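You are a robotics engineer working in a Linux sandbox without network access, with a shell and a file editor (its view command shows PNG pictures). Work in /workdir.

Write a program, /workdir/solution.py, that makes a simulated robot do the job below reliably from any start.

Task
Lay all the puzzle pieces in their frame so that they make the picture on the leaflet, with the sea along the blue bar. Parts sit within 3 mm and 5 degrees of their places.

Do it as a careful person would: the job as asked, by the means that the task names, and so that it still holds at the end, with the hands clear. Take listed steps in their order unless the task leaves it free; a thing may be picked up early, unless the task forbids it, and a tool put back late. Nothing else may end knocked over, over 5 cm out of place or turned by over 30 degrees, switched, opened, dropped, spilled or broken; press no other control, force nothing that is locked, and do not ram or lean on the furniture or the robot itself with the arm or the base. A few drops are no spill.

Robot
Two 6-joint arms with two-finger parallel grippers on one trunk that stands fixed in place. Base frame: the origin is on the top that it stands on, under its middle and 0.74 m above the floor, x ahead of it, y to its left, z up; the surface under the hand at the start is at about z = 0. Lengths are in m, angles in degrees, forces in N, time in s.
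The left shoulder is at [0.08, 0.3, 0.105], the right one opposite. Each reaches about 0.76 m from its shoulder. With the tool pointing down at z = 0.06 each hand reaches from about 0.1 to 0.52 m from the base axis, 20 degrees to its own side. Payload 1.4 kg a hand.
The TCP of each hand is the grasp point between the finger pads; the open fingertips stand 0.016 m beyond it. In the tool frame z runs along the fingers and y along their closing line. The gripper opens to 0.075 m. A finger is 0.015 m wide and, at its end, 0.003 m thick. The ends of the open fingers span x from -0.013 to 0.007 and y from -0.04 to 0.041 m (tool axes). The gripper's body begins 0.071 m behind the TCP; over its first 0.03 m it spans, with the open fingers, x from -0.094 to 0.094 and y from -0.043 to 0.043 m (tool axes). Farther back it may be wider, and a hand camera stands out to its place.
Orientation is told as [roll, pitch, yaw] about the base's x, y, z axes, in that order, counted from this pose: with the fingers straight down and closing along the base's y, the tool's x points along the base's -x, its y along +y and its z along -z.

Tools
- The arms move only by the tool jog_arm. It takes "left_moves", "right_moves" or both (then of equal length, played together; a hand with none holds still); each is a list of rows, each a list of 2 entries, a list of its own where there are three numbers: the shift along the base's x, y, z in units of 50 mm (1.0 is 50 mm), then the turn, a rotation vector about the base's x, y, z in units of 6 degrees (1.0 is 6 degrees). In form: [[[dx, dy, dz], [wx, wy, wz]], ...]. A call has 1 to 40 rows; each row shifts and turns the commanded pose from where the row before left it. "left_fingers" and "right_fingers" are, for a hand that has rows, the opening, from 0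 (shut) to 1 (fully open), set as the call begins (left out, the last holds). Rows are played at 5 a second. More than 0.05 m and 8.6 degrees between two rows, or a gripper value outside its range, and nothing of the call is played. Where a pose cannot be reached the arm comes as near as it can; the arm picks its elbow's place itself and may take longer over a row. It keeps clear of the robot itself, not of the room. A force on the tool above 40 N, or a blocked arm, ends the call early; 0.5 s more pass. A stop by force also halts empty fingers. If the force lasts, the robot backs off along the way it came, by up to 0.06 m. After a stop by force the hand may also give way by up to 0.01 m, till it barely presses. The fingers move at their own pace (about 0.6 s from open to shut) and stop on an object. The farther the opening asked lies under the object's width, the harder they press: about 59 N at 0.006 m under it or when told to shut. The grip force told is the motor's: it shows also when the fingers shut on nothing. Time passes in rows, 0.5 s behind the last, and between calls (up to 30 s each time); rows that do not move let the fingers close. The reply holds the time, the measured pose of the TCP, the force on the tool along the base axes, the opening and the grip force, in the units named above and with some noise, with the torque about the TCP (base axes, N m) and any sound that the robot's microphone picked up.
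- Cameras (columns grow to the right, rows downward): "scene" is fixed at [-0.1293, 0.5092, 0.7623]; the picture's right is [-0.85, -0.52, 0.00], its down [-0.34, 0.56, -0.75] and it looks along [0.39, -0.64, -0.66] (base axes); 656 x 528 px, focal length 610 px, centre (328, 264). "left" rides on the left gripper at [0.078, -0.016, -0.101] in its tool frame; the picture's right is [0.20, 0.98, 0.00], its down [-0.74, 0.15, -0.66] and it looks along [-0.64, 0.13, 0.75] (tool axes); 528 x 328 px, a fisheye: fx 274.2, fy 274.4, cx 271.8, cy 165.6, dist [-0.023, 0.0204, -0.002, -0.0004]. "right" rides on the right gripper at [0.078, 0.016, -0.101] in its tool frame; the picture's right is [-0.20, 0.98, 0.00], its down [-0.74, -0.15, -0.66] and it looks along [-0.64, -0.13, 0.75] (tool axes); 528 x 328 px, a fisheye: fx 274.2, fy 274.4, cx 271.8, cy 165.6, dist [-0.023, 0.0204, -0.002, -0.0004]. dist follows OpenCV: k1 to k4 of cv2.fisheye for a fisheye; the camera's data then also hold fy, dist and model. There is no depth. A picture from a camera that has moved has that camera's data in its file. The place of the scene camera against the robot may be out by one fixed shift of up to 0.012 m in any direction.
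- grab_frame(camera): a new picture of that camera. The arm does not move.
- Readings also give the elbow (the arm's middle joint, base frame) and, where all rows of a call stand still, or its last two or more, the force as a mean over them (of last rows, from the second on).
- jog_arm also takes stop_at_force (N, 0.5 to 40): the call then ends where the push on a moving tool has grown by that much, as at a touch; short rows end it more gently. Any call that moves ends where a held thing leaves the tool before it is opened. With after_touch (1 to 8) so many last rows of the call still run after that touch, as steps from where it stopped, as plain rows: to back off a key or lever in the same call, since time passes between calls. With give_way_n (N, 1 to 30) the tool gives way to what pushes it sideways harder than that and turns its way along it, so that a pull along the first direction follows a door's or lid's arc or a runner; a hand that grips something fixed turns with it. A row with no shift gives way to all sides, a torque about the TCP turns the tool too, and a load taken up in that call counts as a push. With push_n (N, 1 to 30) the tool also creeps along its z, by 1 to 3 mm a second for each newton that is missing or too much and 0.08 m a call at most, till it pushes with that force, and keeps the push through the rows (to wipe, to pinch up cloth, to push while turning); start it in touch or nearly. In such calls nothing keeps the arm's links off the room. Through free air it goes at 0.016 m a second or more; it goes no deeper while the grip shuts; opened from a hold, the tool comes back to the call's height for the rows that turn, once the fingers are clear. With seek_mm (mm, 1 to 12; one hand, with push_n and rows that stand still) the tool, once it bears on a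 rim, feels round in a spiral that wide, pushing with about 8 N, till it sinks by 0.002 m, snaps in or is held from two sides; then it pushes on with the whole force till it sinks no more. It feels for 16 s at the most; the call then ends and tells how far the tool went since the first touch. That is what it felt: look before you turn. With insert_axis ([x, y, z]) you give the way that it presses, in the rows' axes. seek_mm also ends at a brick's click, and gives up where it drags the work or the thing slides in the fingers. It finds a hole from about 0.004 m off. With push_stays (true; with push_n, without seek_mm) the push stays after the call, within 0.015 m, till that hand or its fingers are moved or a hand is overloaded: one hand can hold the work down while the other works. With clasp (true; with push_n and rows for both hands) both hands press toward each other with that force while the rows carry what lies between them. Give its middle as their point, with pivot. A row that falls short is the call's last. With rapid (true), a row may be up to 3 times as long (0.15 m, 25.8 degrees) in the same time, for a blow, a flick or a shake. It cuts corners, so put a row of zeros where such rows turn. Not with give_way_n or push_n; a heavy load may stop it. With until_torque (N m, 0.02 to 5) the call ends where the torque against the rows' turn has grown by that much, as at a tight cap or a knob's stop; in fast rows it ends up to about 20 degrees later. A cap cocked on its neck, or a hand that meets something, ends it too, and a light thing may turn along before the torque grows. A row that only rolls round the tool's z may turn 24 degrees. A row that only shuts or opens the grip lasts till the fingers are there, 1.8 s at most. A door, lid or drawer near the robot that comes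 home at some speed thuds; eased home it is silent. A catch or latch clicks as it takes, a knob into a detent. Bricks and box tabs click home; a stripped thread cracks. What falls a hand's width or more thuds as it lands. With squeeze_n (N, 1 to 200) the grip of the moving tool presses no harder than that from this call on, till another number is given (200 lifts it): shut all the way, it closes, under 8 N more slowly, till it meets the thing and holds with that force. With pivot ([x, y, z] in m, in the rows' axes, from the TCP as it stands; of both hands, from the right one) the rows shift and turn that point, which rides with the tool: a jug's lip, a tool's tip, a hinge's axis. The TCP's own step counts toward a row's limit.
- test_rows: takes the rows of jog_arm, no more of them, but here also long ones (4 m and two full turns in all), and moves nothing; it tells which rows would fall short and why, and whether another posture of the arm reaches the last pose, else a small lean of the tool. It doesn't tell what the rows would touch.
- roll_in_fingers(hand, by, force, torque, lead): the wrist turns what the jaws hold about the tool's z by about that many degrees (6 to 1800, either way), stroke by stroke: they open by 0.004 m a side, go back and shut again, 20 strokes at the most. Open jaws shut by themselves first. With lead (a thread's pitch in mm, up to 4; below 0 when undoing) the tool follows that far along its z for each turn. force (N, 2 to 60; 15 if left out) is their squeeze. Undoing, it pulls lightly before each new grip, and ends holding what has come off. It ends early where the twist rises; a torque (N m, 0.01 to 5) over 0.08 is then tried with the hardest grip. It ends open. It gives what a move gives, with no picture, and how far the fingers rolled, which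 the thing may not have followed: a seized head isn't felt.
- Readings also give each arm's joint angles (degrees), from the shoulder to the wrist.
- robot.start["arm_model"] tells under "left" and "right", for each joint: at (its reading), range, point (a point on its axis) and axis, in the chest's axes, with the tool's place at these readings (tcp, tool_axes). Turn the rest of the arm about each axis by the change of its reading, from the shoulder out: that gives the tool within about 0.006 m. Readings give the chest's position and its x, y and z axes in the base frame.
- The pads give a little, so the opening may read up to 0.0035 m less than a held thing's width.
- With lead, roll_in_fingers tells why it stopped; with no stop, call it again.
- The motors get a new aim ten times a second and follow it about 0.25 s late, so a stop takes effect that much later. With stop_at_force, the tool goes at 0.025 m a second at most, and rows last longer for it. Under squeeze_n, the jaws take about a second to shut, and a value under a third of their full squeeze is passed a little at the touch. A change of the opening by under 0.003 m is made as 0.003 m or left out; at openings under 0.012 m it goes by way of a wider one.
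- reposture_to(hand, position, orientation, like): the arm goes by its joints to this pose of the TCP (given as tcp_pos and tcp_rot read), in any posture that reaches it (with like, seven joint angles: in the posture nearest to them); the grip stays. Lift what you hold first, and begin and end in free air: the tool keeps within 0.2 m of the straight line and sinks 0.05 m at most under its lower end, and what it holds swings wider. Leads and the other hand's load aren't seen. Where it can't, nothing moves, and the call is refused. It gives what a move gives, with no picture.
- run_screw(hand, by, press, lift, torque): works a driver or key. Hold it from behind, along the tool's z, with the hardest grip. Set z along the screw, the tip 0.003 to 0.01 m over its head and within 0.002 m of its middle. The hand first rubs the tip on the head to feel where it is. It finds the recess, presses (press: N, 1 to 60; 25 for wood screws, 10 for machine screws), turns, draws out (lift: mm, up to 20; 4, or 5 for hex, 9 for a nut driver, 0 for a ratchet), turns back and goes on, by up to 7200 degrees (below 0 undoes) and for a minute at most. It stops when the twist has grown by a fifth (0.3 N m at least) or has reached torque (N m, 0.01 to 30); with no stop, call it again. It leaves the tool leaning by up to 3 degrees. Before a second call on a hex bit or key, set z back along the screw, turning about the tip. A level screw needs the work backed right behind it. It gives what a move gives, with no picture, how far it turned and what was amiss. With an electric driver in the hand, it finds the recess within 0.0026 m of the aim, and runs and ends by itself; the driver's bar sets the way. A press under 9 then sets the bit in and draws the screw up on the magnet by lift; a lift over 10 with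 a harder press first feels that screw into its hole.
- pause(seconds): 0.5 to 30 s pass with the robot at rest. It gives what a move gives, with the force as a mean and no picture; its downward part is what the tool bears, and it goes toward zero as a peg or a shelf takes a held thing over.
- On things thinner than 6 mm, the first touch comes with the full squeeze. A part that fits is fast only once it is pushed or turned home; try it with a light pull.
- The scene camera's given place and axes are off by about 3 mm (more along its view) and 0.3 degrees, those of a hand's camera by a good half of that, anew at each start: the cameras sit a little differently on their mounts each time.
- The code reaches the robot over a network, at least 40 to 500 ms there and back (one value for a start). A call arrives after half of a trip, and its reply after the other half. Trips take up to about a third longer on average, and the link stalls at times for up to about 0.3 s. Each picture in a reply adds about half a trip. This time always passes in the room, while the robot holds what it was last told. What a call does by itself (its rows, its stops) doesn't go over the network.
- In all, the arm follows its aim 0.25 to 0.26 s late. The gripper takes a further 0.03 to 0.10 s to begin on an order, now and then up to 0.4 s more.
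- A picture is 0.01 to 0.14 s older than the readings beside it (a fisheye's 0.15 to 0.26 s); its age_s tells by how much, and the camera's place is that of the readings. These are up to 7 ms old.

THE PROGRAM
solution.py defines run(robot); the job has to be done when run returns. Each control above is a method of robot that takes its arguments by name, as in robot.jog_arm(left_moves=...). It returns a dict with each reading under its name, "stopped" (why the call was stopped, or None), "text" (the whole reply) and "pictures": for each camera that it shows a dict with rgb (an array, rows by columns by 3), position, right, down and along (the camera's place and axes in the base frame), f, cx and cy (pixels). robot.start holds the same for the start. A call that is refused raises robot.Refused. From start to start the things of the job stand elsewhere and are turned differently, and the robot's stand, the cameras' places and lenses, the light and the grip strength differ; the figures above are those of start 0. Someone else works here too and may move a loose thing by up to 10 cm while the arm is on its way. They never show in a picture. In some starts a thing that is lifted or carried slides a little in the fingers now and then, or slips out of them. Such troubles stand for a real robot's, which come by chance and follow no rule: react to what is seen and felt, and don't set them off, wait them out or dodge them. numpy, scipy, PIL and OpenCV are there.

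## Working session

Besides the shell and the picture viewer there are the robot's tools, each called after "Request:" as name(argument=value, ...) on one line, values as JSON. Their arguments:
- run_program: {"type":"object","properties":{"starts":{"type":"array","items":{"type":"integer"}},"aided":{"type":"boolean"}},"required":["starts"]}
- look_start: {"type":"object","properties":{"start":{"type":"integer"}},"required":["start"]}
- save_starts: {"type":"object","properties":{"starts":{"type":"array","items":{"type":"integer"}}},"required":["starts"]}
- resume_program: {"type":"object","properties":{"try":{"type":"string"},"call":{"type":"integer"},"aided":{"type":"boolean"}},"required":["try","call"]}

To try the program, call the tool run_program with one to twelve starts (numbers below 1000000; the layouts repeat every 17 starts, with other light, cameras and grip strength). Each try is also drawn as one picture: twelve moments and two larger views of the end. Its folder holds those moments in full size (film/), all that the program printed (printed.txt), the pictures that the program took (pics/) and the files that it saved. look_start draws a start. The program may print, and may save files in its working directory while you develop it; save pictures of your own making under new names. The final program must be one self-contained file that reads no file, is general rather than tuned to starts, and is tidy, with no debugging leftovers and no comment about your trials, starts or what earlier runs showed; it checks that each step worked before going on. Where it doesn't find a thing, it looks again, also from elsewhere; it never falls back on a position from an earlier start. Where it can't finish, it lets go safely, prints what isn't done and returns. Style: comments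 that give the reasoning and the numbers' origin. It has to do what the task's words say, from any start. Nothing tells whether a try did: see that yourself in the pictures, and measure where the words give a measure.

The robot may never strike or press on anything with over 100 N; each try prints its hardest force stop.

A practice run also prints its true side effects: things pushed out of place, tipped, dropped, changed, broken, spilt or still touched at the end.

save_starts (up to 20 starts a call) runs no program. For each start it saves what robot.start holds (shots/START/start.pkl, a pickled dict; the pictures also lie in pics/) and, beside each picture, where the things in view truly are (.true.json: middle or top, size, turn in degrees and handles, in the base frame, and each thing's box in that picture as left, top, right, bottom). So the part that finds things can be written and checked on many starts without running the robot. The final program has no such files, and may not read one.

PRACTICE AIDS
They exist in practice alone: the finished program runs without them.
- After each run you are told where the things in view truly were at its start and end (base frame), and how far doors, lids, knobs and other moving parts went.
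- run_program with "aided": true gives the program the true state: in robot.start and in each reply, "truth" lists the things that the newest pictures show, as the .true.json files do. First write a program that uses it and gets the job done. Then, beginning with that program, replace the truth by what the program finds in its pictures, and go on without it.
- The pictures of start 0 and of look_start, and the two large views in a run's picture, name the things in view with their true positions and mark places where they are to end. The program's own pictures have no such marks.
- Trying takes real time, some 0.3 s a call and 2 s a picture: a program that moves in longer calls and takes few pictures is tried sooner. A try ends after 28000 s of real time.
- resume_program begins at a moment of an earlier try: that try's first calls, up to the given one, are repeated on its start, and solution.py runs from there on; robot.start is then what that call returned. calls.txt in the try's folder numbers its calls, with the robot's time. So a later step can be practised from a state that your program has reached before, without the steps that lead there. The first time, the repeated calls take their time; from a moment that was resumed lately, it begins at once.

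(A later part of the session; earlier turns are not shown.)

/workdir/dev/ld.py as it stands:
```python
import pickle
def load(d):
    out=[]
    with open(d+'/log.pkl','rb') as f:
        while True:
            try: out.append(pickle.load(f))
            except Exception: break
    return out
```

View /workdir/dev/a.png

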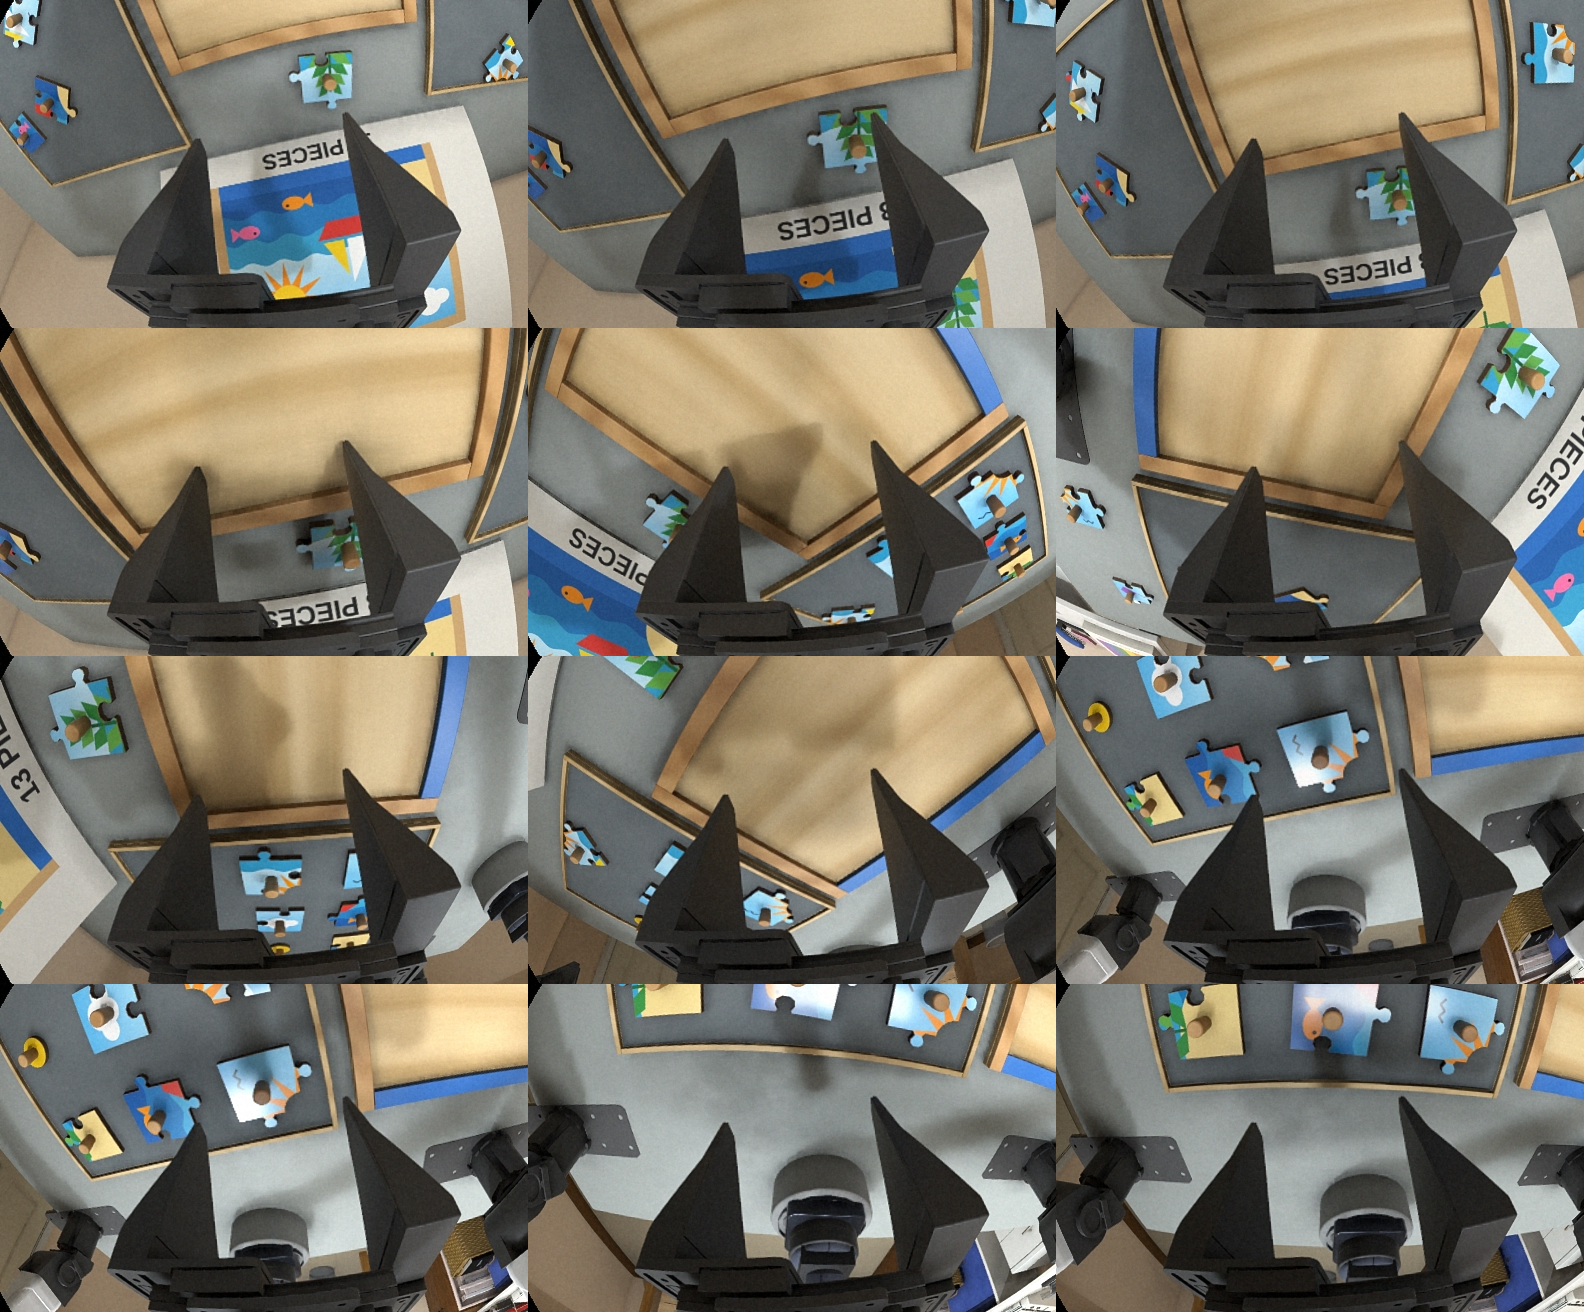

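```bash
cd /workdir; cat > dev/k1.py <<'EOF'
import sys; sys.path.insert(0,'dev')
from ld import *
import numpy as np,pickle
from scipy.spatial.transform import Rotation as Rot
np.set_printoptions(precision=4,suppress=True,linewidth=150)
def chain(m,q):
    R=np.eye(3);t=np.zeros(3);P=[];A=[]
    for i in range(7):
        a=np.array(m['axis'][i]);p=np.array(m['point'][i])
        P.append(R@p+t);A.append(R@a)
        if i==2: continue
        r=Rot.from_rotvec(a/np.linalg.norm(a)*np.radians(q[i]-m['at'][i])).as_matrix()
        t=t+R@(p-r@p);R=R@r
    return R@m['tcp']+t,R@np.array(m['tool_axes']).T,np.array(P),np.array(A)
for s in (0,5,9):
    st=pickle.load(open(f'shots/{s}/start.pkl','rb'))
    for side in('left','right'):
        p,R,P,A=chain(st['arm_model'][side],[0,0,0,90,90,90,0])
        print(s,side,p,st['chest position'],st[side+'_tcp_pos'],st[side+'_tcp_rot'])
        if s==0: print(R,P,A,sep='\n')
        c=st['pictures'][side];Rt=Rot.from_euler('xyz',st[side+'_tcp_rot'],degrees=True).as_matrix()@np.diag([-1,1,-1])
        print('  cam',Rt.T@(c['position']-st[side+'_tcp_pos']),Rt.T@c['right'],Rt.T@c['along'],c['f'],c['cx'],c['cy'],c.get('dist'),c['rgb'].shape)
L=load('runs/002_start0');m=L[0][2]['arm_model']['right'];E=[]
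for n,k,o in L:
    if n=='jog_arm':
        p,R,_,_=chain(m,o['right_joint angles'])
        Rt=Rot.from_euler('xyz',o['right_tcp_rot'],degrees=True).as_matrix()@np.diag([-1,1,-1])
        E.append(np.r_[(p+[0,0,.105]-o['right_tcp_pos'])*1000,Rot.from_matrix(R@Rt.T).as_rotvec(degrees=True)])
E=np.array(E);print(E.mean(0),E.std(0),abs(E).max(0))
for s in range(17):
    st=pickle.load(open(f'shots/{s}/start.pkl','rb'))
    for side in('left','right'):
        c=st['pictures'][side];Rt=Rot.from_euler('xyz',st[side+'_tcp_rot'],degrees=True).as_matrix()@np.diag([-1,1,-1])
        print(s,side[0],np.round(Rt.T@(c['position']-st[side+'_tcp_pos']),3),np.round(Rt.T@c['along'],2),c['f'],c['cx'],c['cy'],c.get('model'),c['rgb'].shape[:2],end=' | ')
    print(st['pictures']['scene']['f'],st['pictures']['scene'].get('dist'))
EOF
python3 dev/k1.py
```

```text
0 left [0.2809 0.3    0.0838] [0.0002, 0.0001, 0.1049] [0.3979, 0.2924, 0.1161] [-1.1, 0.1, 0.5]
[[-1.     -0.      0.0001]
 [-0.0001  1.      0.    ]
 [-0.     -0.     -1.    ]]
[[ 0.06    0.3    -0.0409]
 [ 0.08    0.3     0.    ]
 [ 0.08    0.3     0.    ]
 [ 0.08    0.3     0.264 ]
 [ 0.325   0.2999  0.324 ]
 [ 0.3645  0.3     0.2501]
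 [ 0.325   0.3     0.2147]]
[[ 0.      0.     -1.    ]
 [-0.      1.      0.    ]
 [ 0.      0.      0.    ]
 [-0.      1.      0.    ]
 [-0.      1.      0.    ]
 [ 1.      0.      0.    ]
 [-0.0001 -0.      1.    ]]
  cam [ 0.0784 -0.0157 -0.1004] [ 0.2026  0.9793 -0.0005] [-0.643   0.1334  0.7542] 274.2 271.8 165.6 [-0.023   0.0204 -0.002  -0.0004] (328, 528, 3)
0 right [ 0.281  -0.3001  0.0837] [0.0002, 0.0001, 0.1049] [0.399, -0.293, 0.1219] [1.0, 0.6, -0.3]
[[-1.     -0.     -0.0001]
 [-0.      1.     -0.    ]
 [ 0.0001 -0.0001 -1.    ]]
[[ 0.06   -0.3    -0.0409]
 [ 0.08   -0.3    -0.    ]
 [ 0.08   -0.3    -0.    ]
 [ 0.08   -0.3     0.264 ]
 [ 0.325  -0.3     0.324 ]
 [ 0.3645 -0.3     0.25  ]
 [ 0.325  -0.3     0.2147]]
[[ 0.      0.      1.    ]
 [ 0.      1.0001  0.    ]
 [ 0.      0.      0.    ]
 [ 0.      1.0001  0.    ]
 [ 0.      1.0001 -0.    ]
 [-1.      0.      0.0001]
 [-0.0001 -0.     -1.    ]]
  cam [ 0.078   0.0159 -0.1005] [-0.2036  0.9791 -0.0009] [-0.6434 -0.1331  0.7539] 274.2 271.8 165.6 [-0.023   0.0204 -0.002  -0.0004] (328, 528, 3)
5 left [0.281  0.3    0.0837] [-0.0, -0.0002, 0.1049] [0.3989, 0.2911, 0.1151] [-1.2, 0.0, 0.4]
  cam [ 0.0787 -0.0156 -0.1001] [0.2037 0.9791 0.0008] [-0.6439  0.1333  0.7534] 274.2 271.8 165.6 [-0.023   0.0204 -0.002  -0.0004] (328, 528, 3)
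5 right [ 0.281  -0.3     0.0838] [-0.0, -0.0002, 0.1049] [0.2034, -0.515, 0.1224] [1.0, 1.4, -0.8]
  cam [ 0.0781  0.0157 -0.1   ] [-0.2038  0.979  -0.0006] [-0.6437 -0.1335  0.7535] 274.2 271.8 165.6 [-0.023   0.0204 -0.002  -0.0004] (328, 528, 3)
9 left [0.281  0.3001 0.0838] [0.0, 0.0001, 0.105] [0.4006, 0.291, 0.1162] [-1.3, -0.4, 0.4]
  cam [ 0.0786 -0.0156 -0.1005] [0.2027 0.9793 0.0004] [-0.6432  0.1329  0.7541] 274.2 271.8 165.6 [-0.023   0.0204 -0.002  -0.0004] (328, 528, 3)
9 right [ 0.281  -0.3     0.0838] [0.0, 0.0001, 0.105] [0.4008, -0.2927, 0.1224] [1.0, 0.1, -0.4]
  cam [ 0.078   0.0159 -0.1005] [-0.2033  0.9791  0.    ] [-0.6434 -0.1336  0.7539] 274.2 271.8 165.6 [-0.023   0.0204 -0.002  -0.0004] (328, 528, 3)
[ 0.0249 -0.0166  0.0219  0.0045 -0.0233  0.0099] [0.1886 0.1856 0.1893 0.0347 0.0483 0.0516] [0.429  0.4966 0.4279 0.1152 0.11   0.102 ]
0 l [ 0.078 -0.016 -0.1  ] [-0.64  0.13  0.75] 274.2 271.8 165.6 fisheye (328, 528) | 0 r [ 0.078  0.016 -0.101] [-0.64 -0.13  0.75] 274.2 271.8 165.6 fisheye (328, 528) | 609.7 None
1 l [ 0.079 -0.016 -0.1  ] [-0.64  0.13  0.75] 274.2 271.8 165.6 fisheye (328, 528) | 1 r [ 0.078  0.016 -0.101] [-0.64 -0.13  0.75] 274.2 271.8 165.6 fisheye (328, 528) | 725.3 None
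2 l [ 0.079 -0.016 -0.1  ] [-0.64  0.14  0.76] 274.2 271.8 165.6 fisheye (328, 528) | 2 r [ 0.078  0.016 -0.1  ] [-0.64 -0.13  0.76] 274.2 271.8 165.6 fisheye (328, 528) | 546.0 None
3 l [ 0.078 -0.016 -0.1  ] [-0.64  0.13  0.75] 274.2 271.8 165.6 fisheye (328, 528) | 3 r [ 0.078  0.016 -0.1  ] [-0.64 -0.13  0.75] 274.2 271.8 165.6 fisheye (328, 528) | 725.3 None
4 l [ 0.079 -0.016 -0.1  ] [-0.64  0.13  0.75] 274.2 271.8 165.6 fisheye (328, 528) | 4 r [ 0.078  0.016 -0.1  ] [-0.64 -0.13  0.75] 274.2 271.8 165.6 fisheye (328, 528) | 630.2 None
5 l [ 0.079 -0.016 -0.1  ] [-0.64  0.13  0.75] 274.2 271.8 165.6 fisheye (328, 528) | 5 r [ 0.078  0.016 -0.1  ] [-0.64 -0.13  0.75] 274.2 271.8 165.6 fisheye (328, 528) | 518.4 None
6 l [ 0.079 -0.016 -0.1  ] [-0.64  0.13  0.75] 274.2 271.8 165.6 fisheye (328, 528) | 6 r [ 0.078  0.016 -0.101] [-0.64 -0.13  0.75] 274.2 271.8 165.6 fisheye (328, 528) | 669.3 None
7 l [ 0.079 -0.016 -0.101] [-0.64  0.13  0.75] 274.2 271.8 165.6 fisheye (328, 528) | 7 r [ 0.078  0.016 -0.1  ] [-0.64 -0.13  0.75] 274.2 271.8 165.6 fisheye (328, 528) | 725.3 None
8 l [ 0.079 -0.016 -0.1  ] [-0.64  0.13  0.75] 274.2 271.8 165.6 fisheye (328, 528) | 8 r [ 0.078  0.016 -0.1  ] [-0.64 -0.13  0.75] 274.2 271.8 165.6 fisheye (328, 528) | 710.3 None
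9 l [ 0.079 -0.016 -0.101] [-0.64  0.13  0.75] 274.2 271.8 165.6 fisheye (328, 528) | 9 r [ 0.078  0.016 -0.101] [-0.64 -0.13  0.75] 274.2 271.8 165.6 fisheye (328, 528) | 725.3 None
10 l [ 0.078 -0.016 -0.101] [-0.64  0.13  0.75] 274.2 271.8 165.6 fisheye (328, 528) | 10 r [ 0.078  0.016 -0.1  ] [-0.64 -0.13  0.75] 274.2 271.8 165.6 fisheye (328, 528) | 725.3 None
11 l [ 0.079 -0.016 -0.101] [-0.64  0.13  0.75] 274.2 271.8 165.6 fisheye (328, 528) | 11 r [ 0.078  0.016 -0.1  ] [-0.64 -0.13  0.75] 274.2 271.8 165.6 fisheye (328, 528) | 725.3 None
12 l [ 0.079 -0.016 -0.1  ] [-0.64  0.13  0.75] 274.2 271.8 165.6 fisheye (328, 528) | 12 r [ 0.078  0.016 -0.1  ] [-0.65 -0.13  0.75] 274.2 271.8 165.6 fisheye (328, 528) | 725.3 None
13 l [ 0.078 -0.015 -0.1  ] [-0.64  0.13  0.75] 274.2 271.8 165.6 fisheye (328, 528) | 13 r [ 0.078  0.016 -0.1  ] [-0.64 -0.13  0.75] 274.2 271.8 165.6 fisheye (328, 528) | 623.2 None
14 l [ 0.078 -0.016 -0.1  ] [-0.64  0.13  0.75] 274.2 271.8 165.6 fisheye (328, 528) | 14 r [ 0.078  0.016 -0.1  ] [-0.64 -0.14  0.75] 274.2 271.8 165.6 fisheye (328, 528) | 611.5 None
15 l [ 0.079 -0.016 -0.1  ] [-0.64  0.13  0.75] 274.2 271.8 165.6 fisheye (328, 528) | 15 r [ 0.078  0.016 -0.1  ] [-0.64 -0.13  0.75] 274.2 271.8 165.6 fisheye (328, 528) | 722.2 None
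16 l [ 0.078 -0.015 -0.1  ] [-0.64  0.13  0.76] 274.2 271.8 165.6 fisheye (328, 528) | 16 r [ 0.078  0.016 -0.1  ] [-0.64 -0.13  0.76] 274.2 271.8 165.6 fisheye (328, 528) | 680.3 None
```

```bash
cd /workdir; cat > dev/rec.py <<'EOF'
import pickle, time, numpy as np
from scipy.spatial.transform import Rotation as Rot
class Rec:
    def __init__(s, robot):
        s.r=robot; s.start=robot.start; s.Refused=robot.Refused
        s.f=open('log.pkl','wb'); pickle.dump(('start',{},robot.start),s.f); s.last=robot.start
    def note(s,*a):
        pickle.dump(('note',a,None),s.f); s.f.flush()
    def __getattr__(s,n):
        fn=getattr(s.r,n)
        def g(**k):
            o=fn(**k); pickle.dump((n,k,o),s.f); s.f.flush()
            if 'left_tcp_pos' in o: s.last=o
            return o
        return g
EOF
cat > dev/kin.py <<'EOF'
import numpy as np
from scipy.spatial.transform import Rotation as Rot
DOWN=np.diag([-1.,1,-1])
def rot(ax,d): return Rot.from_euler(ax,d,degrees=True).as_matrix()
def fk(side,q):
    a,b,c,d,e,g=q; y=300 if side=='left' else -300
    w=np.array([20,0,105.])+rot('y',b)@[0,0,264]+rot('y',b+c)@[245,0,60]+rot('y',b+c+d)@[0,0,-74]
    R=rot('z',a)@rot('YXZ',[b+c+d,e,g])@DOWN
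    return np.array([60,y,0])+rot('z',a)@w+R@[44,0,166.3],R
def ik(side,p,R):
    y=300 if side=='left' else -300
    w=np.array(p)-R@[44,0,166.3]-[60,y,105]
    a=np.degrees(np.arctan2(w[1],w[0]))
    t,e,g=Rot.from_matrix(rot('z',-a)@R@DOWN).as_euler('YXZ',degrees=True)
    r=np.hypot(w[0],w[1])-20+74*np.sin(np.radians(t)); z=w[2]+74*np.cos(np.radians(t))
    D=np.hypot(r,z);L=np.hypot(245,60)
    if D>264+L-6: return None
    b=np.arctan2(r,z)-np.arccos((264**2+D*D-L*L)/(2*264*D))
    bc=np.arctan2(r-264*np.sin(b),z-264*np.cos(b))-np.arctan2(245,60)
    b,bc=np.degrees([b,bc])
    q=np.array([a,b,bc-b,t-bc,e,g])
    if q[3]>-3 or abs(g)>116 or abs(a)>140 or q[2]>83: return None
    return q
def joints(side,o):
    q=o[side+'_joint angles'];s=-1 if side=='left' else 1
    return np.array([s*q[0],q[1],q[3]-90,q[4]-90,-s*(q[5]-90),-s*q[6]])
def pose(side,o): return np.array(o[side+'_tcp_pos'])*1000,rot('xyz',o[side+'_tcp_rot'])@DOWN
class A:
    def __init__(s,r,side):
        s.r=r; s.side=side; s.p,s.R=pose(side,r.start); s.q=ik(side,s.p,s.R); s.verbose=True
    def play(s,qs,**k):
        rows=[]
        for q in qs:
            p,R=fk(s.side,q)
            rows.append([list((p-s.p)/50),list(Rot.from_matrix(R@s.R.T).as_rotvec(degrees=True)/6)]); s.p,s.R,s.q=p,R,q
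        if 'f' in k: k[s.side+'_fingers']=k.pop('f')
        o=s.r.jog_arm(**{s.side+'_moves':rows},**k)
        s.r.note('cmd',s.side,s.q)
        if s.verbose: print(s.side[0],o['clock'],'cmd',np.round(s.p,1),'err',np.round(pose(s.side,o)[0]-s.p,1),'dq',np.round(joints(s.side,o)-s.q,2),'F',o[s.side+'_ft_force'],'w',o[s.side+'_gripper_width'],o['stopped'] or '', 'OOR' if 'out of reach' in o['text'] else '')
        if o['stopped'] or 'out of reach' in o['text']:
            print([l for l in o['text'].split('\n') if 'reach' in l])
            s.p,s.R=pose(s.side,o); s.q=joints(s.side,o)
        return o
    def goq(s,q,hold=1,step=35,**k):
        q0=s.q
        for n in range(1,39):
            qs=[q0+(q-q0)*i/n for i in range(n+1)];P=[fk(s.side,x) for x in qs]
            if all(np.linalg.norm(P[i][0]-P[i+1][0])<step and Rot.from_matrix(P[i][1]@P[i+1][1].T).magnitude()<np.radians(8) for i in range(n)): break
        return s.play(qs[1:]+[q]*hold,**k)
    def go(s,p,yaw=0,pitch=0,**k):
        q=ik(s.side,p,rot('ZY',[yaw,pitch])@DOWN)
        if q is None: print('no ik',p,yaw); return None
        return s.goq(q,**k)
    def pic(s): return s.r.grab_frame(camera=s.side)
EOF
cat dev/rec.py dev/kin.py > solution.py; cat >> solution.py <<'EOF'
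def run(robot):
    np.set_printoptions(suppress=True)
    r=Rec(robot); a=A(r,'right'); l=A(r,'left')
    T=robot.start['truth']
    fc=np.array([t for t in T if t['name']=='puzzle frame'][0]['centre'])*1000
    a.play([a.q]*3); l.play([l.q]*3)
    for yaw in (-75,-30,20,70,120):
        u=rot('z',yaw)@[1,0,0]
        for back,z,pt in ((90,135,0),(20,70,20),(40,50,0)):
            p=fc+u*back; p[2]=z
            if a.go(p,yaw,pt): r.note('frame'); a.pic()
    a.go([300,-300,100])
    for i,t in enumerate([t for t in T if 'piece' in t['name']]):
        c=np.array(t['centre'])*1000
        arm=a if c[1]<0 else l
        base=np.degrees(np.arctan2(c[1]-(300 if arm is l else -300),c[0]-60))
        for dy,off,pt in ((-95,40,0),(-50,25,15),(0,15,20),(50,40,0),(95,20,20)):
            p=c+rot('z',base+dy)@[off,0,0]; p[2]=64
            if ik(arm.side,p,rot('ZY',[base+dy,pt])@DOWN) is None: continue
            if np.linalg.norm(p-arm.p)>80: arm.go(p+[0,0,15],base+dy,pt)
            if arm.go(p,base+dy,pt): r.note('piece',i,t); arm.pic()
        arm.go([280,300 if arm is l else -300,100])
    for y in (-90,0,90):
        if a.go([fc[0]+190,fc[1]+y,230],0,-35): r.note('leaflet'); a.pic()
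        if a.go([fc[0]+190,fc[1]+y,150],0,-20): r.note('leaflet'); a.pic()
EOF
```

```text
(no output)
```

Request:
run_program(starts=[10], aided=true)

```text
start 10: the program ran to its end; ended at 231 s after 151 calls; force stops 0; side effects: none; picture: runs/003_start10/film.png
truly, at the start (base frame, m): puzzle frame middle [0.316, -0.2, 0.007], turned -90.0 degrees; puzzle piece middle [0.267, 0.197, 0.018], turned -2.0 degrees; puzzle piece middle [0.438, -0.606, 0.018], turned 125.0 degrees; puzzle piece middle [0.27, 0.092, 0.018], turned 173.0 degrees; puzzle piece middle [0.328, -0.562, 0.018], turned -82.0 degrees; puzzle piece middle [0.428, -0.406, 0.018], turned 8.0 degrees; puzzle piece middle [0.255, -0.424, 0.018], turned 6.0 degrees; puzzle piece middle [0.462, 0.13, 0.018], turned 162.0 degrees; puzzle piece middle [0.461, 0.005, 0.018], turned 48.0 degrees; puzzle piece middle [0.363, 0.096, 0.018], turned -7.0 degrees; puzzle piece middle [0.252, -0.609, 0.018], turned 5.0 degrees; puzzle piece middle [0.246, -0.511, 0.018], turned 4.0 degrees; puzzle piece middle [0.256, 0.001, 0.018], turned -2.0 degrees; round sun piece middle [0.365, 0.18, 0.018], turned -92.0 degrees; second puzzle tray middle [0.351, -0.506, 0.006], turned -87.0 degrees; first puzzle tray middle [0.363, 0.096, 0.006], turned -92.0 degrees
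truly, at the end (base frame, m): puzzle frame middle [0.316, -0.2, 0.007], turned -90.0 degrees; puzzle piece middle [0.267, 0.197, 0.018], turned -2.0 degrees; puzzle piece middle [0.27, 0.092, 0.018], turned 173.0 degrees; puzzle piece middle [0.428, -0.406, 0.018], turned 8.0 degrees; puzzle piece middle [0.255, -0.424, 0.018], turned 6.0 degrees; puzzle piece middle [0.462, 0.13, 0.018], turned 162.0 degrees; puzzle piece middle [0.461, 0.005, 0.018], turned 48.0 degrees; puzzle piece middle [0.363, 0.096, 0.018], turned -7.0 degrees; puzzle piece middle [0.252, -0.609, 0.018], turned 5.0 degrees; puzzle piece middle [0.256, 0.001, 0.018], turned -2.0 degrees; round sun piece middle [0.365, 0.18, 0.018], turned -92.0 degrees; puzzle leaflet middle [0.636, -0.2, 0.133], turned -90.0 degrees; first puzzle tray middle [0.363, 0.096, 0.006], turned -92.0 degrees
] dq [-0.36  1.9  -1.39  1.58  0.6  -1.24] F [3.4, -3.1, 1.1] w 0.0751  
r 184.3 cmd [ 259.8 -496.5   64. ] err [-1.2  0.7 -4.3] dq [-0.79  1.68 -1.19  1.13  1.23 -0.91] F [4.1, -1.1, 0.8] w 0.0751  
r 186.8 cmd [ 280. -300.  100.] err [ 2.6 -6.5 -6.1] dq [-0.6   0.94  0.49 -1.22 -1.1   1.6 ] F [1.8, -0.1, -1.4] w 0.0751  
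l 191.5 cmd [220.8 -17.9  79. ] err [-4.8  5.1 -0.1] dq [-0.01 -0.85  1.08  0.17 -1.    1.26] F [-1.3, 5.7, -2.1] w 0.0751  
l 192.5 cmd [220.8 -17.9  64. ] err [-2.6 -1.8 10.2] dq [-0.01 -0.79 -1.44  1.43 -1.    1.16] F [1.6, -1.3, 2.7] w 0.0751  
l 195.0 cmd [248.8 -22.9  64. ] err [-5.  -3.5  1.1] dq [-0.57 -1.4   1.52 -1.41 -1.14 -1.34] F [-3.4, 8.9, -2.5] w 0.0751  
l 198.7 cmd [295.7  -3.7  64. ] err [-0.   1.6 -7.8] dq [-0.53  2.04 -1.43  1.28  1.3  -1.11] F [5.1, -6.9, 2.1] w 0.0751  
l 201.2 cmd [271.7  13.4  64. ] err [-1.1  1.6 -7.7] dq [-0.38  2.07 -1.35  1.34  1.   -1.22] F [4.7, -3.4, 0.8] w 0.0751  
l 204.0 cmd [280. 300. 100.] err [ 7.7 -6.6 -0.1] dq [-0.6   0.84 -0.91 -0.82 -1.1   1.5 ] F [3.6, -0.3, 1.1] w 0.0751  
l 207.9 cmd [347.2 144.2  79. ] err [-8.9  5.5 -0.7] dq [ 0.41 -0.99  1.3   0.79 -1.    0.96] F [-3.7, 2.3, -2.0] w 0.0751  
l 208.9 cmd [347.2 144.2  64. ] err [-1.2 -1.1  9.4] dq [ 0.21 -1.23 -0.77  1.   -1.    0.76] F [0.7, 0.1, 2.7] w 0.0751  
l 211.4 cmd [372.9 156.3  64. ] err [-1.8 -6.2  0.6] dq [-0.64 -1.05  1.04 -1.22 -1.17 -1.35] F [-7.0, 3.7, -2.2] w 0.0751  
l 215.1 cmd [400.1 199.1  64. ] err [-0.7  0.5 -6.7] dq [-0.59  2.34 -1.65  1.51  1.   -1.23] F [6.3, -2.0, 1.5] w 0.0751  
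l 217.6 cmd [370.7 199.2  64. ] err [-2.5  0.5 -7. ] dq [-0.58  1.78 -0.97  0.99  1.16 -1.41] F [5.2, -0.9, -0.5] w 0.0751  
l 220.6 cmd [280. 300. 100.] err [ 8.9 -6.4 -0.9] dq [-0.6   1.24 -1.11 -0.82 -1.    1.2 ] F [4.6, -1.8, 1.4] w 0.0751  
r 223.3 cmd [ 506. -290.  230.] err [-12.3  -7.3  -1.7] dq [-0.68 -1.97  2.54  0.72 -0.35  1.11] F [-5.3, -0.3, -4.0] w 0.0751  
r 225.0 cmd [ 506. -290.  150.] err [ 0.  -5.7  0.8] dq [-0.43 -1.27  1.98 -1.72 -0.64  0.75] F [-7.7, -0.1, -4.4] w 0.0751  
r 226.8 cmd [ 506. -200.  230.] err [ -3.6   0.2 -17.2] dq [-0.3   1.44  0.74  1.25  1.36  0.86] F [-0.9, -0.5, -3.1] w 0.0751  
r 228.5 cmd [ 506. -200.  150.] err [ 0.6 -2.1  2.8] dq [ 0.22 -1.45  1.88 -1.61 -1.26  0.71] F [-8.3, -2.2, -4.5] w 0.0751  
r 230.4 cmd [ 506. -110.  230.] err [-1.4  3.  -1. ] dq [ 0.13 -2.19  4.46 -2.92  1.05  0.73] F [-6.0, -3.8, -6.1] w 0.0751  
no ik [np.float64(506.0), np.float64(-110.0), 150] 0
```

```bash
cd /workdir; head -12 runs/003_start10/printed.txt; grep -c OOR runs/003_start10/printed.txt; python3 -c "
import sys; sys.path.insert(0,'dev')
from ld import *
import cv2,numpy as np,pickle
L=load('runs/003_start10')
V=[];note=None;last=None
for n,k,o in L:
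    if n=='note' and k[0]!='cmd': note=k
    if n=='note' and k[0]=='cmd': cmd=k[2]
    if n=='jog_arm': last=o
    if n=='grab_frame': V.append(dict(note=note,side=k['camera'],pic=o['pictures'][k['camera']],o=last,cmd=cmd))
pickle.dump(V,open('dev/V.pkl','wb'))
print([(v['note'][1] if v['note'][0]=='piece' else v['note'][0][0]) for v in V])
a=[v['pic']['rgb'][:,:,::-1] for v in V]
a=[a[i] for i in (3,4,8,15,16,17,18,-5,-3)]
cv2.imwrite('dev/a.png',np.vstack([np.hstack(a[i:i+3]) for i in range(0,9,3)]))
"
```

```text
r 1.2 cmd [ 195.2 -520.1  121.8] err [-0.1  0.   0. ] dq [-0.03 -0.07  0.11 -0.06 -0.02 -0.06] F [-0.4, -0.7, 0.4] w 0.0751  
l 2.5 cmd [398.  291.8 114.1] err [ 0.1 -0.3  0. ] dq [-0.1  -0.01 -0.08  0.01  0.    0.1 ] F [0.0, -0.9, 0.6] w 0.0751  
r 5.3 cmd [ 339.3 -286.9  135. ] err [-2.5 -0.8 -8.9] dq [-0.32  0.45  1.69 -1.24  0.3   1.72] F [-0.4, -0.7, -1.6] w 0.0751  
r 7.0 cmd [ 321.2 -219.3   70. ] err [-5.2 -4.4  2.4] dq [-0.26 -1.25  0.29  0.9  -1.3   0.8 ] F [0.2, -0.6, 3.0] w 0.0751  
r 8.7 cmd [ 326.4 -238.6   50. ] err [-2.6  3.1 -0.4] dq [-0.19  0.98 -0.56  0.99  1.5   0.89] F [4.7, -1.2, 0.8] w 0.0751  
r 10.9 cmd [ 393.9 -245.   135. ] err [2.9 2.4 1.1] dq [-0.17 -0.9   0.91 -1.51  0.9  -1.23] F [-6.7, -1.4, -3.4] w 0.0751  
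r 12.6 cmd [ 333.3 -210.    70. ] err [ 1.7 -3.1  8.8] dq [-0.01 -0.57 -1.79  1.85 -1.44 -1.08] F [0.3, -0.7, 2.1] w 0.0751  
r 14.3 cmd [ 350.6 -220.    50. ] err [-3.3  1.6 -2. ] dq [-0.31  1.26 -0.78  1.32  1.4   0.81] F [5.4, -0.3, 1.1] w 0.0751  
no ik [ 400.57233587 -169.2181871   135.        ] 20
r 16.8 cmd [ 334.8 -193.2   70. ] err [ 0.7  1.3 -0.8] dq [-0.33 -1.32  1.42 -1.81  0.68 -1.22] F [-6.2, -2.1, -2.2] w 0.0751  
r 18.5 cmd [ 353.6 -186.3   50. ] err [-4.1  0.6 -2.7] dq [-0.22  1.41 -0.84  1.64  0.9  -0.78] F [5.7, 2.7, 1.0] w 0.0751  
r 21.0 cmd [ 346.8 -115.4  135. ] err [0.1 2.4 1.3] dq [-0.21 -1.07  0.94 -1.47  0.9  -1.09] F [-4.5, -4.4, -2.4] w 0.0751  
0
['f', 'f', 'f', 'f', 'f', 'f', 'f', 'f', 'f', 'f', 'f', 'f', 'f', 'f', 0, 0, 0, 0, 0, 2, 2, 2, 2, 3, 3, 3, 4, 4, 4, 5, 5, 5, 5, 5, 6, 6, 8, 8, 8, 8, 9, 9, 9, 9, 10, 10, 10, 10, 10, 11, 11, 11, 11, 12, 12, 12, 12, 'l', 'l', 'l', 'l', 'l']
```

View /workdir/dev/a.png

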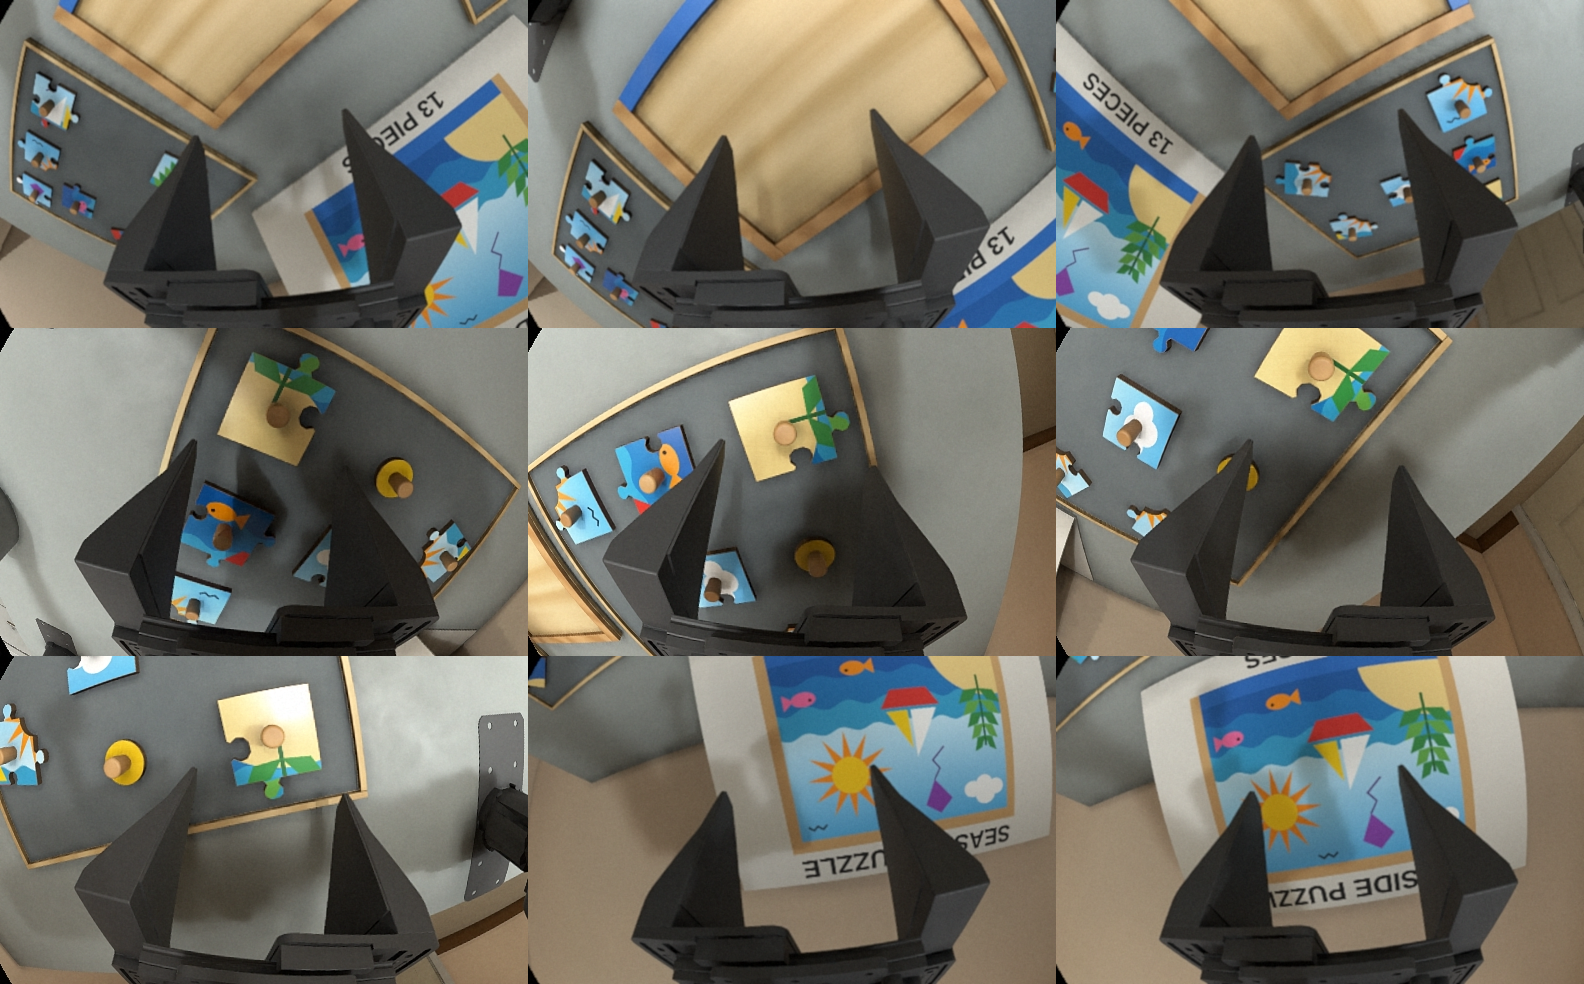

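```bash
cd /workdir; cat > dev/cam.py <<'EOF'
import numpy as np,cv2
from scipy.spatial.transform import Rotation as Rot
def T(R=np.eye(3),t=(0,0,0)):
    M=np.eye(4);M[:3,:3]=R;M[:3,3]=t;return M
def flat(x,y,z,yaw): return T(Rot.from_euler('z',yaw,degrees=True).as_matrix(),(x,y,z))
def campose(p):
    R=Rot.from_matrix(np.array([p['right'],p['down'],p['along']]).T).as_matrix()
    return T(R,np.array(p['position'])*1000)
inv=np.linalg.inv
def tf(M,P): return P@M[:3,:3].T+M[:3,3]
def proj(p,C):
    if p.get('model')=='fisheye':
        r=np.hypot(C[...,0],C[...,1])+1e-9;th=np.arctan2(r,C[...,2]);t2=th*th;k=p['dist']
        s=th*(1+t2*(k[0]+t2*(k[1]+t2*(k[2]+t2*k[3]))))/r
    else: s=1/C[...,2]
    return np.stack([p['f']*s*C[...,0]+p['cx'],p.get('fy',p['f'])*s*C[...,1]+p['cy']],-1)
def rect(p,M,hx,hy,res,z=0,interp=cv2.INTER_CUBIC):
    """M: object->camera. picture x right, y up"""
    xs=np.arange(-hx,hx+1e-6,res);ys=-np.arange(-hy,hy+1e-6,res)
    X,Y=np.meshgrid(xs,ys);uv=proj(p,tf(M,np.stack([X,Y,X*0+z],-1))).astype(np.float32)
    return cv2.remap(p['rgb'],uv[...,0],uv[...,1],interp)
EOF
cat > dev/r1.py <<'EOF'
import sys; sys.path.insert(0,'dev')
from cam import *
import pickle
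V=pickle.load(open('dev/V.pkl','rb'))
rows={}
for v in V:
    if v['note'][0]!='piece': continue
    t=v['note'][2];c=np.array(t['centre'])*1000
    im=rect(v['pic'],inv(campose(v['pic']))@flat(c[0],c[1],c[2]-6,t['yaw']),49.75,49.75,0.5)
    cv2.drawMarker(im,(100,100),(255,0,0),cv2.MARKER_CROSS,10)
    rows.setdefault(v['note'][1],[]).append(im)
R=[np.hstack((r+[r[0]*0]*5)[:4]) for r in rows.values()];R.append(R[0]*0)
cv2.imwrite('dev/a.png',np.hstack([np.vstack(R[:6]),np.vstack(R[6:])])[:,:,::-1])
EOF
python3 dev/r1.py
```

```text
(no output)
```

View /workdir/dev/a.png

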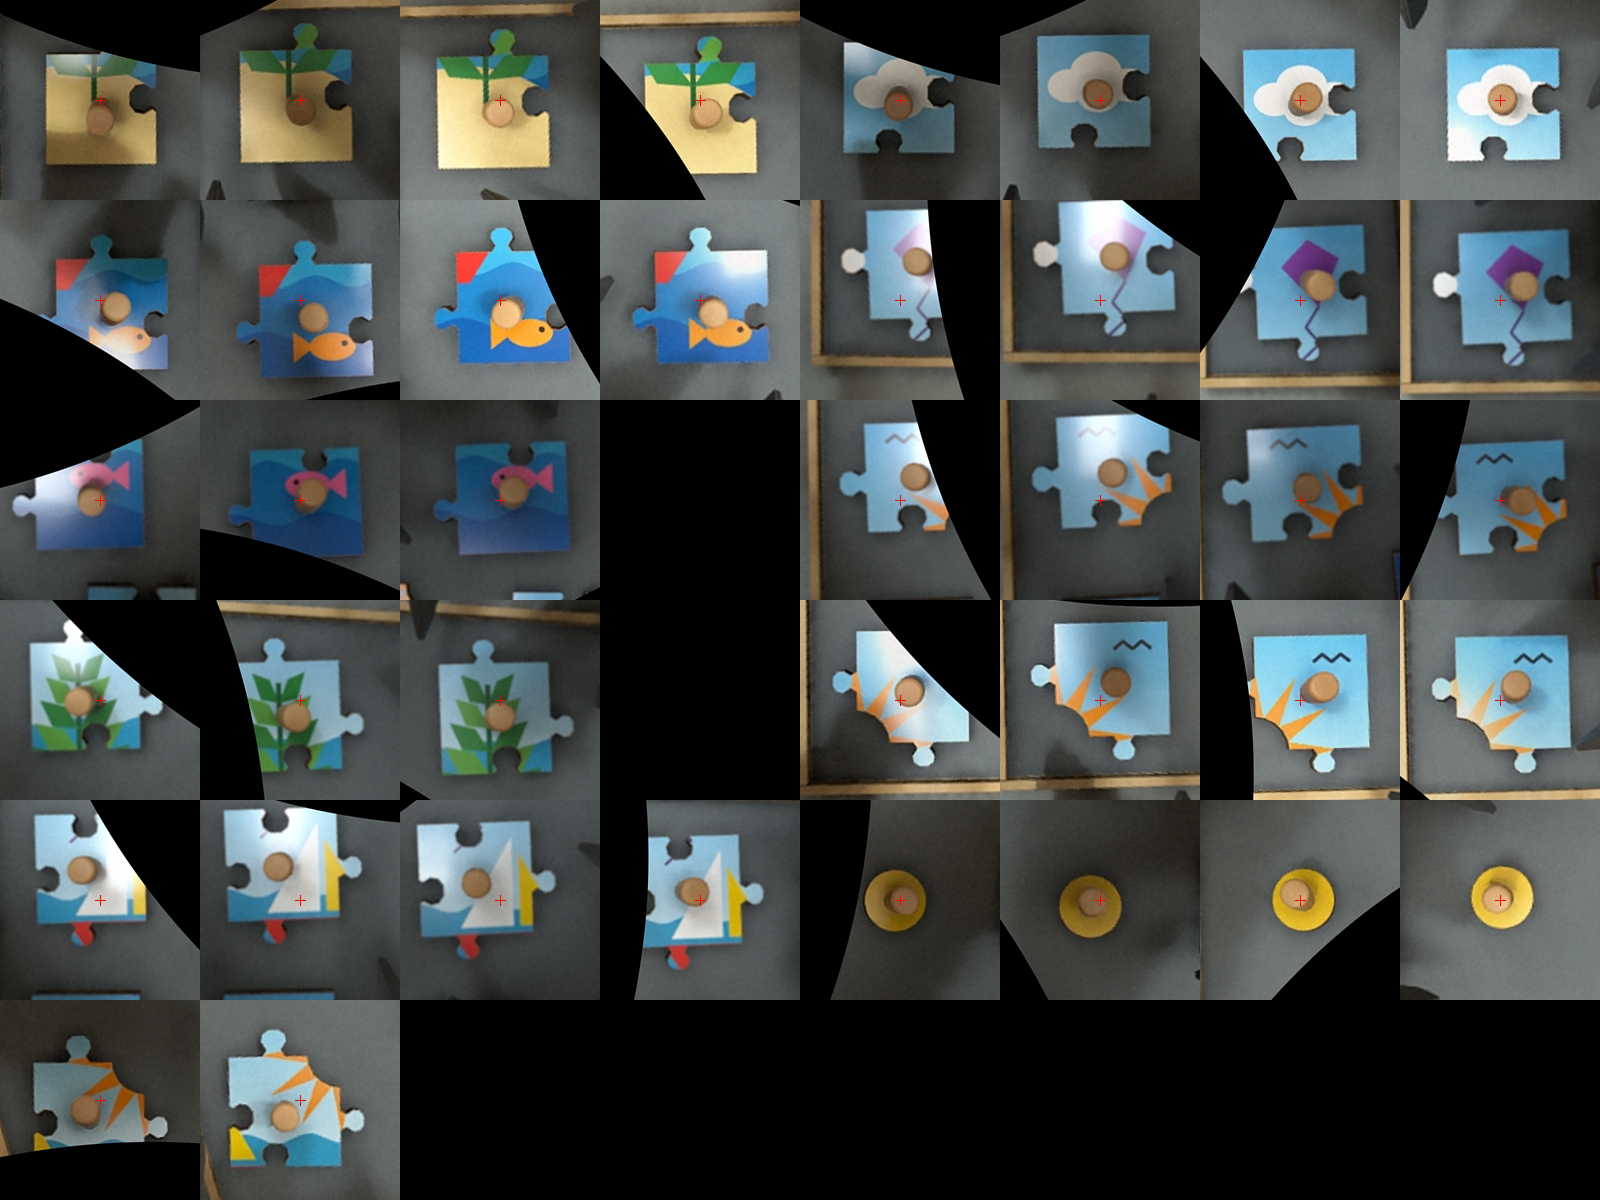

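```bash
cd /workdir; cat dev/rec.py dev/kin.py > solution.py; cat >> solution.py <<'EOF'
def run(robot):
    np.set_printoptions(suppress=True)
    r=Rec(robot); a=A(r,'right'); l=A(r,'left'); a.verbose=l.verbose=False
    T=robot.start['truth']
    fc=np.array([t for t in T if t['name']=='puzzle frame'][0]['centre'])*1000
    a.go([fc[0]-10,fc[1],75],10)
    for f in (1,0.5,0.17,0):
        a.play([a.q]*4,f=f); r.note('fingers',f); a.pic()
    q0=a.q.copy(); sg=np.array([0.5,1,-1,1,1,1])
    for i,x in enumerate(np.r_[np.arange(0,3.1,0.3),np.arange(2.7,-3.1,-0.3),np.arange(-2.7,3.1,0.3)]):
        a.play([q0+sg*x]); r.note('ramp',x); a.pic()
    D=np.array([0.55,1.5,-1.4,1.4,1.15,1.2]); rng=np.random.default_rng(0)
    for rep,n,hi,lo in ((1,12,1.8,0.6),(2,8,1.5,0.5),(1,20,2.2,0.5)):
        for k in range(3):
            q=q0+rng.normal(size=6)*0.7
            qs=[q+D*(-1)**i*A_ for i,A_ in enumerate(np.linspace(hi,lo,n)) for _ in range(rep)]+[q]
            a.play(qs); r.note('dither',rep,n); a.pic()
    a.go([300,-300,100],f=1)
    for i,t in enumerate([t for t in T if 'piece' in t['name']]):
        if i not in (1,3,6,7): continue
        c=np.array(t['centre'])*1000
        arm=a
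        base=np.degrees(np.arctan2(c[1]-(300 if arm is l else -300),c[0]-60))
        for dy,off,pt in ((-95,15,0),(-50,5,10),(0,5,10),(50,15,0),(95,5,10)):
            p=c+rot('z',base+dy)@[off,0,0]; p[2]=64
            if ik(arm.side,p,rot('ZY',[base+dy,pt])@DOWN) is None: continue
            if np.linalg.norm(p-arm.p)>80: arm.go(p+[0,0,15],base+dy,pt)
            if arm.go(p,base+dy,pt): r.note('piece',i,t); arm.pic()
EOF
cat > dev/mkV.py <<'EOF'
import sys; sys.path.insert(0,'dev')
from ld import *
L=load(sys.argv[1])
V=[];note=None;last=None
for n,k,o in L:
    if n=='note' and k[0]!='cmd': note=k
    if n=='note' and k[0]=='cmd': cmd=k[2]
    if n=='jog_arm': last=o
    if n=='grab_frame': V.append(dict(note=note,side=k['camera'],pic=o['pictures'][k['camera']],o=last,cmd=cmd,truth=o.get('truth')))
pickle.dump(V,open(sys.argv[2],'wb'))
EOF
```

```text
(no output)
```

Request:
run_program(starts=[4], aided=true)

```text
start 4: the program crashed; ended at 77 s after 112 calls; force stops 0; side effects: none; picture: runs/004_start4/film.png
truly, at the start (base frame, m): puzzle frame middle [0.266, -0.25, 0.007], turned -90.0 degrees; puzzle piece middle [0.112, 0.141, 0.012], turned -151.0 degrees; puzzle piece middle [0.359, -0.531, 0.018], turned -98.0 degrees; puzzle piece middle [0.213, 0.034, 0.018], turned 175.0 degrees; puzzle piece middle [0.286, -0.558, 0.018], turned 88.0 degrees; puzzle piece middle [0.312, -0.442, 0.018], turned -3.0 degrees; puzzle piece middle [0.214, -0.454, 0.018], turned 3.0 degrees; puzzle piece middle [0.397, -0.027, 0.018], turned 166.0 degrees; puzzle piece middle [0.306, -0.058, 0.018], turned -4.0 degrees; puzzle piece middle [0.306, 0.04, 0.018], turned -6.0 degrees; puzzle piece middle [0.202, -0.638, 0.018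], turned 2.0 degrees; puzzle piece middle [0.044, -0.469, 0.012], turned 58.0 degrees; puzzle piece middle [0.202, -0.058, 0.018], turned 0.0 degrees; round sun piece middle [0.34, 0.131, 0.018], turned -78.0 degrees; second puzzle tray middle [0.306, -0.54, 0.006], turned -90.0 degrees; first puzzle tray middle [0.306, 0.04, 0.006], turned -90.0 degrees
truly, at the end (base frame, m): puzzle frame middle [0.209, -0.248, 0.007], turned -91.0 degrees; puzzle piece middle [0.112, 0.141, 0.012], turned -151.0 degrees; puzzle piece middle [0.359, -0.531, 0.018], turned -98.0 degrees; puzzle piece middle [0.213, 0.034, 0.018], turned 175.0 degrees; puzzle piece middle [0.286, -0.558, 0.018], turned 88.0 degrees; puzzle piece middle [0.312, -0.442, 0.018], turned -3.0 degrees; puzzle piece middle [0.214, -0.454, 0.018], turned 3.0 degrees; puzzle piece middle [0.397, -0.027, 0.018], turned 166.0 degrees; puzzle piece middle [0.306, -0.058, 0.018], turned -4.0 degrees; puzzle piece middle [0.306, 0.04, 0.018], turned -6.0 degrees; puzzle piece middle [0.202, -0.638, 0.018], turned 2.0 degrees; puzzle piece middle [0.044, -0.469, 0.012], turned 58.0 degrees; puzzle piece middle [0.202, -0.058, 0.018], turned 0.0 degrees; round sun piece middle [0.34, 0.131, 0.018], turned -78.0 degrees; first puzzle tray middle [0.306, 0.04, 0.006], turned -90.0 degrees; second puzzle tray middle [0.306, -0.54, 0.006], turned -90.0 degrees
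Traceback (most recent call last):
  File "solution.py", line 86, in run
    a.play(qs); r.note('dither',rep,n); a.pic()
    ~~~~~~^^^^
  File "solution.py", line 52, in play
    o=s.r.jog_arm(**{s.side+'_moves':rows},**k)
  File "solution.py", line 12, in g
    o=fn(**k); pickle.dump((n,k,o),s.f); s.f.flush()
Refused: row 2 steps farther than a row can; nothing moved
```

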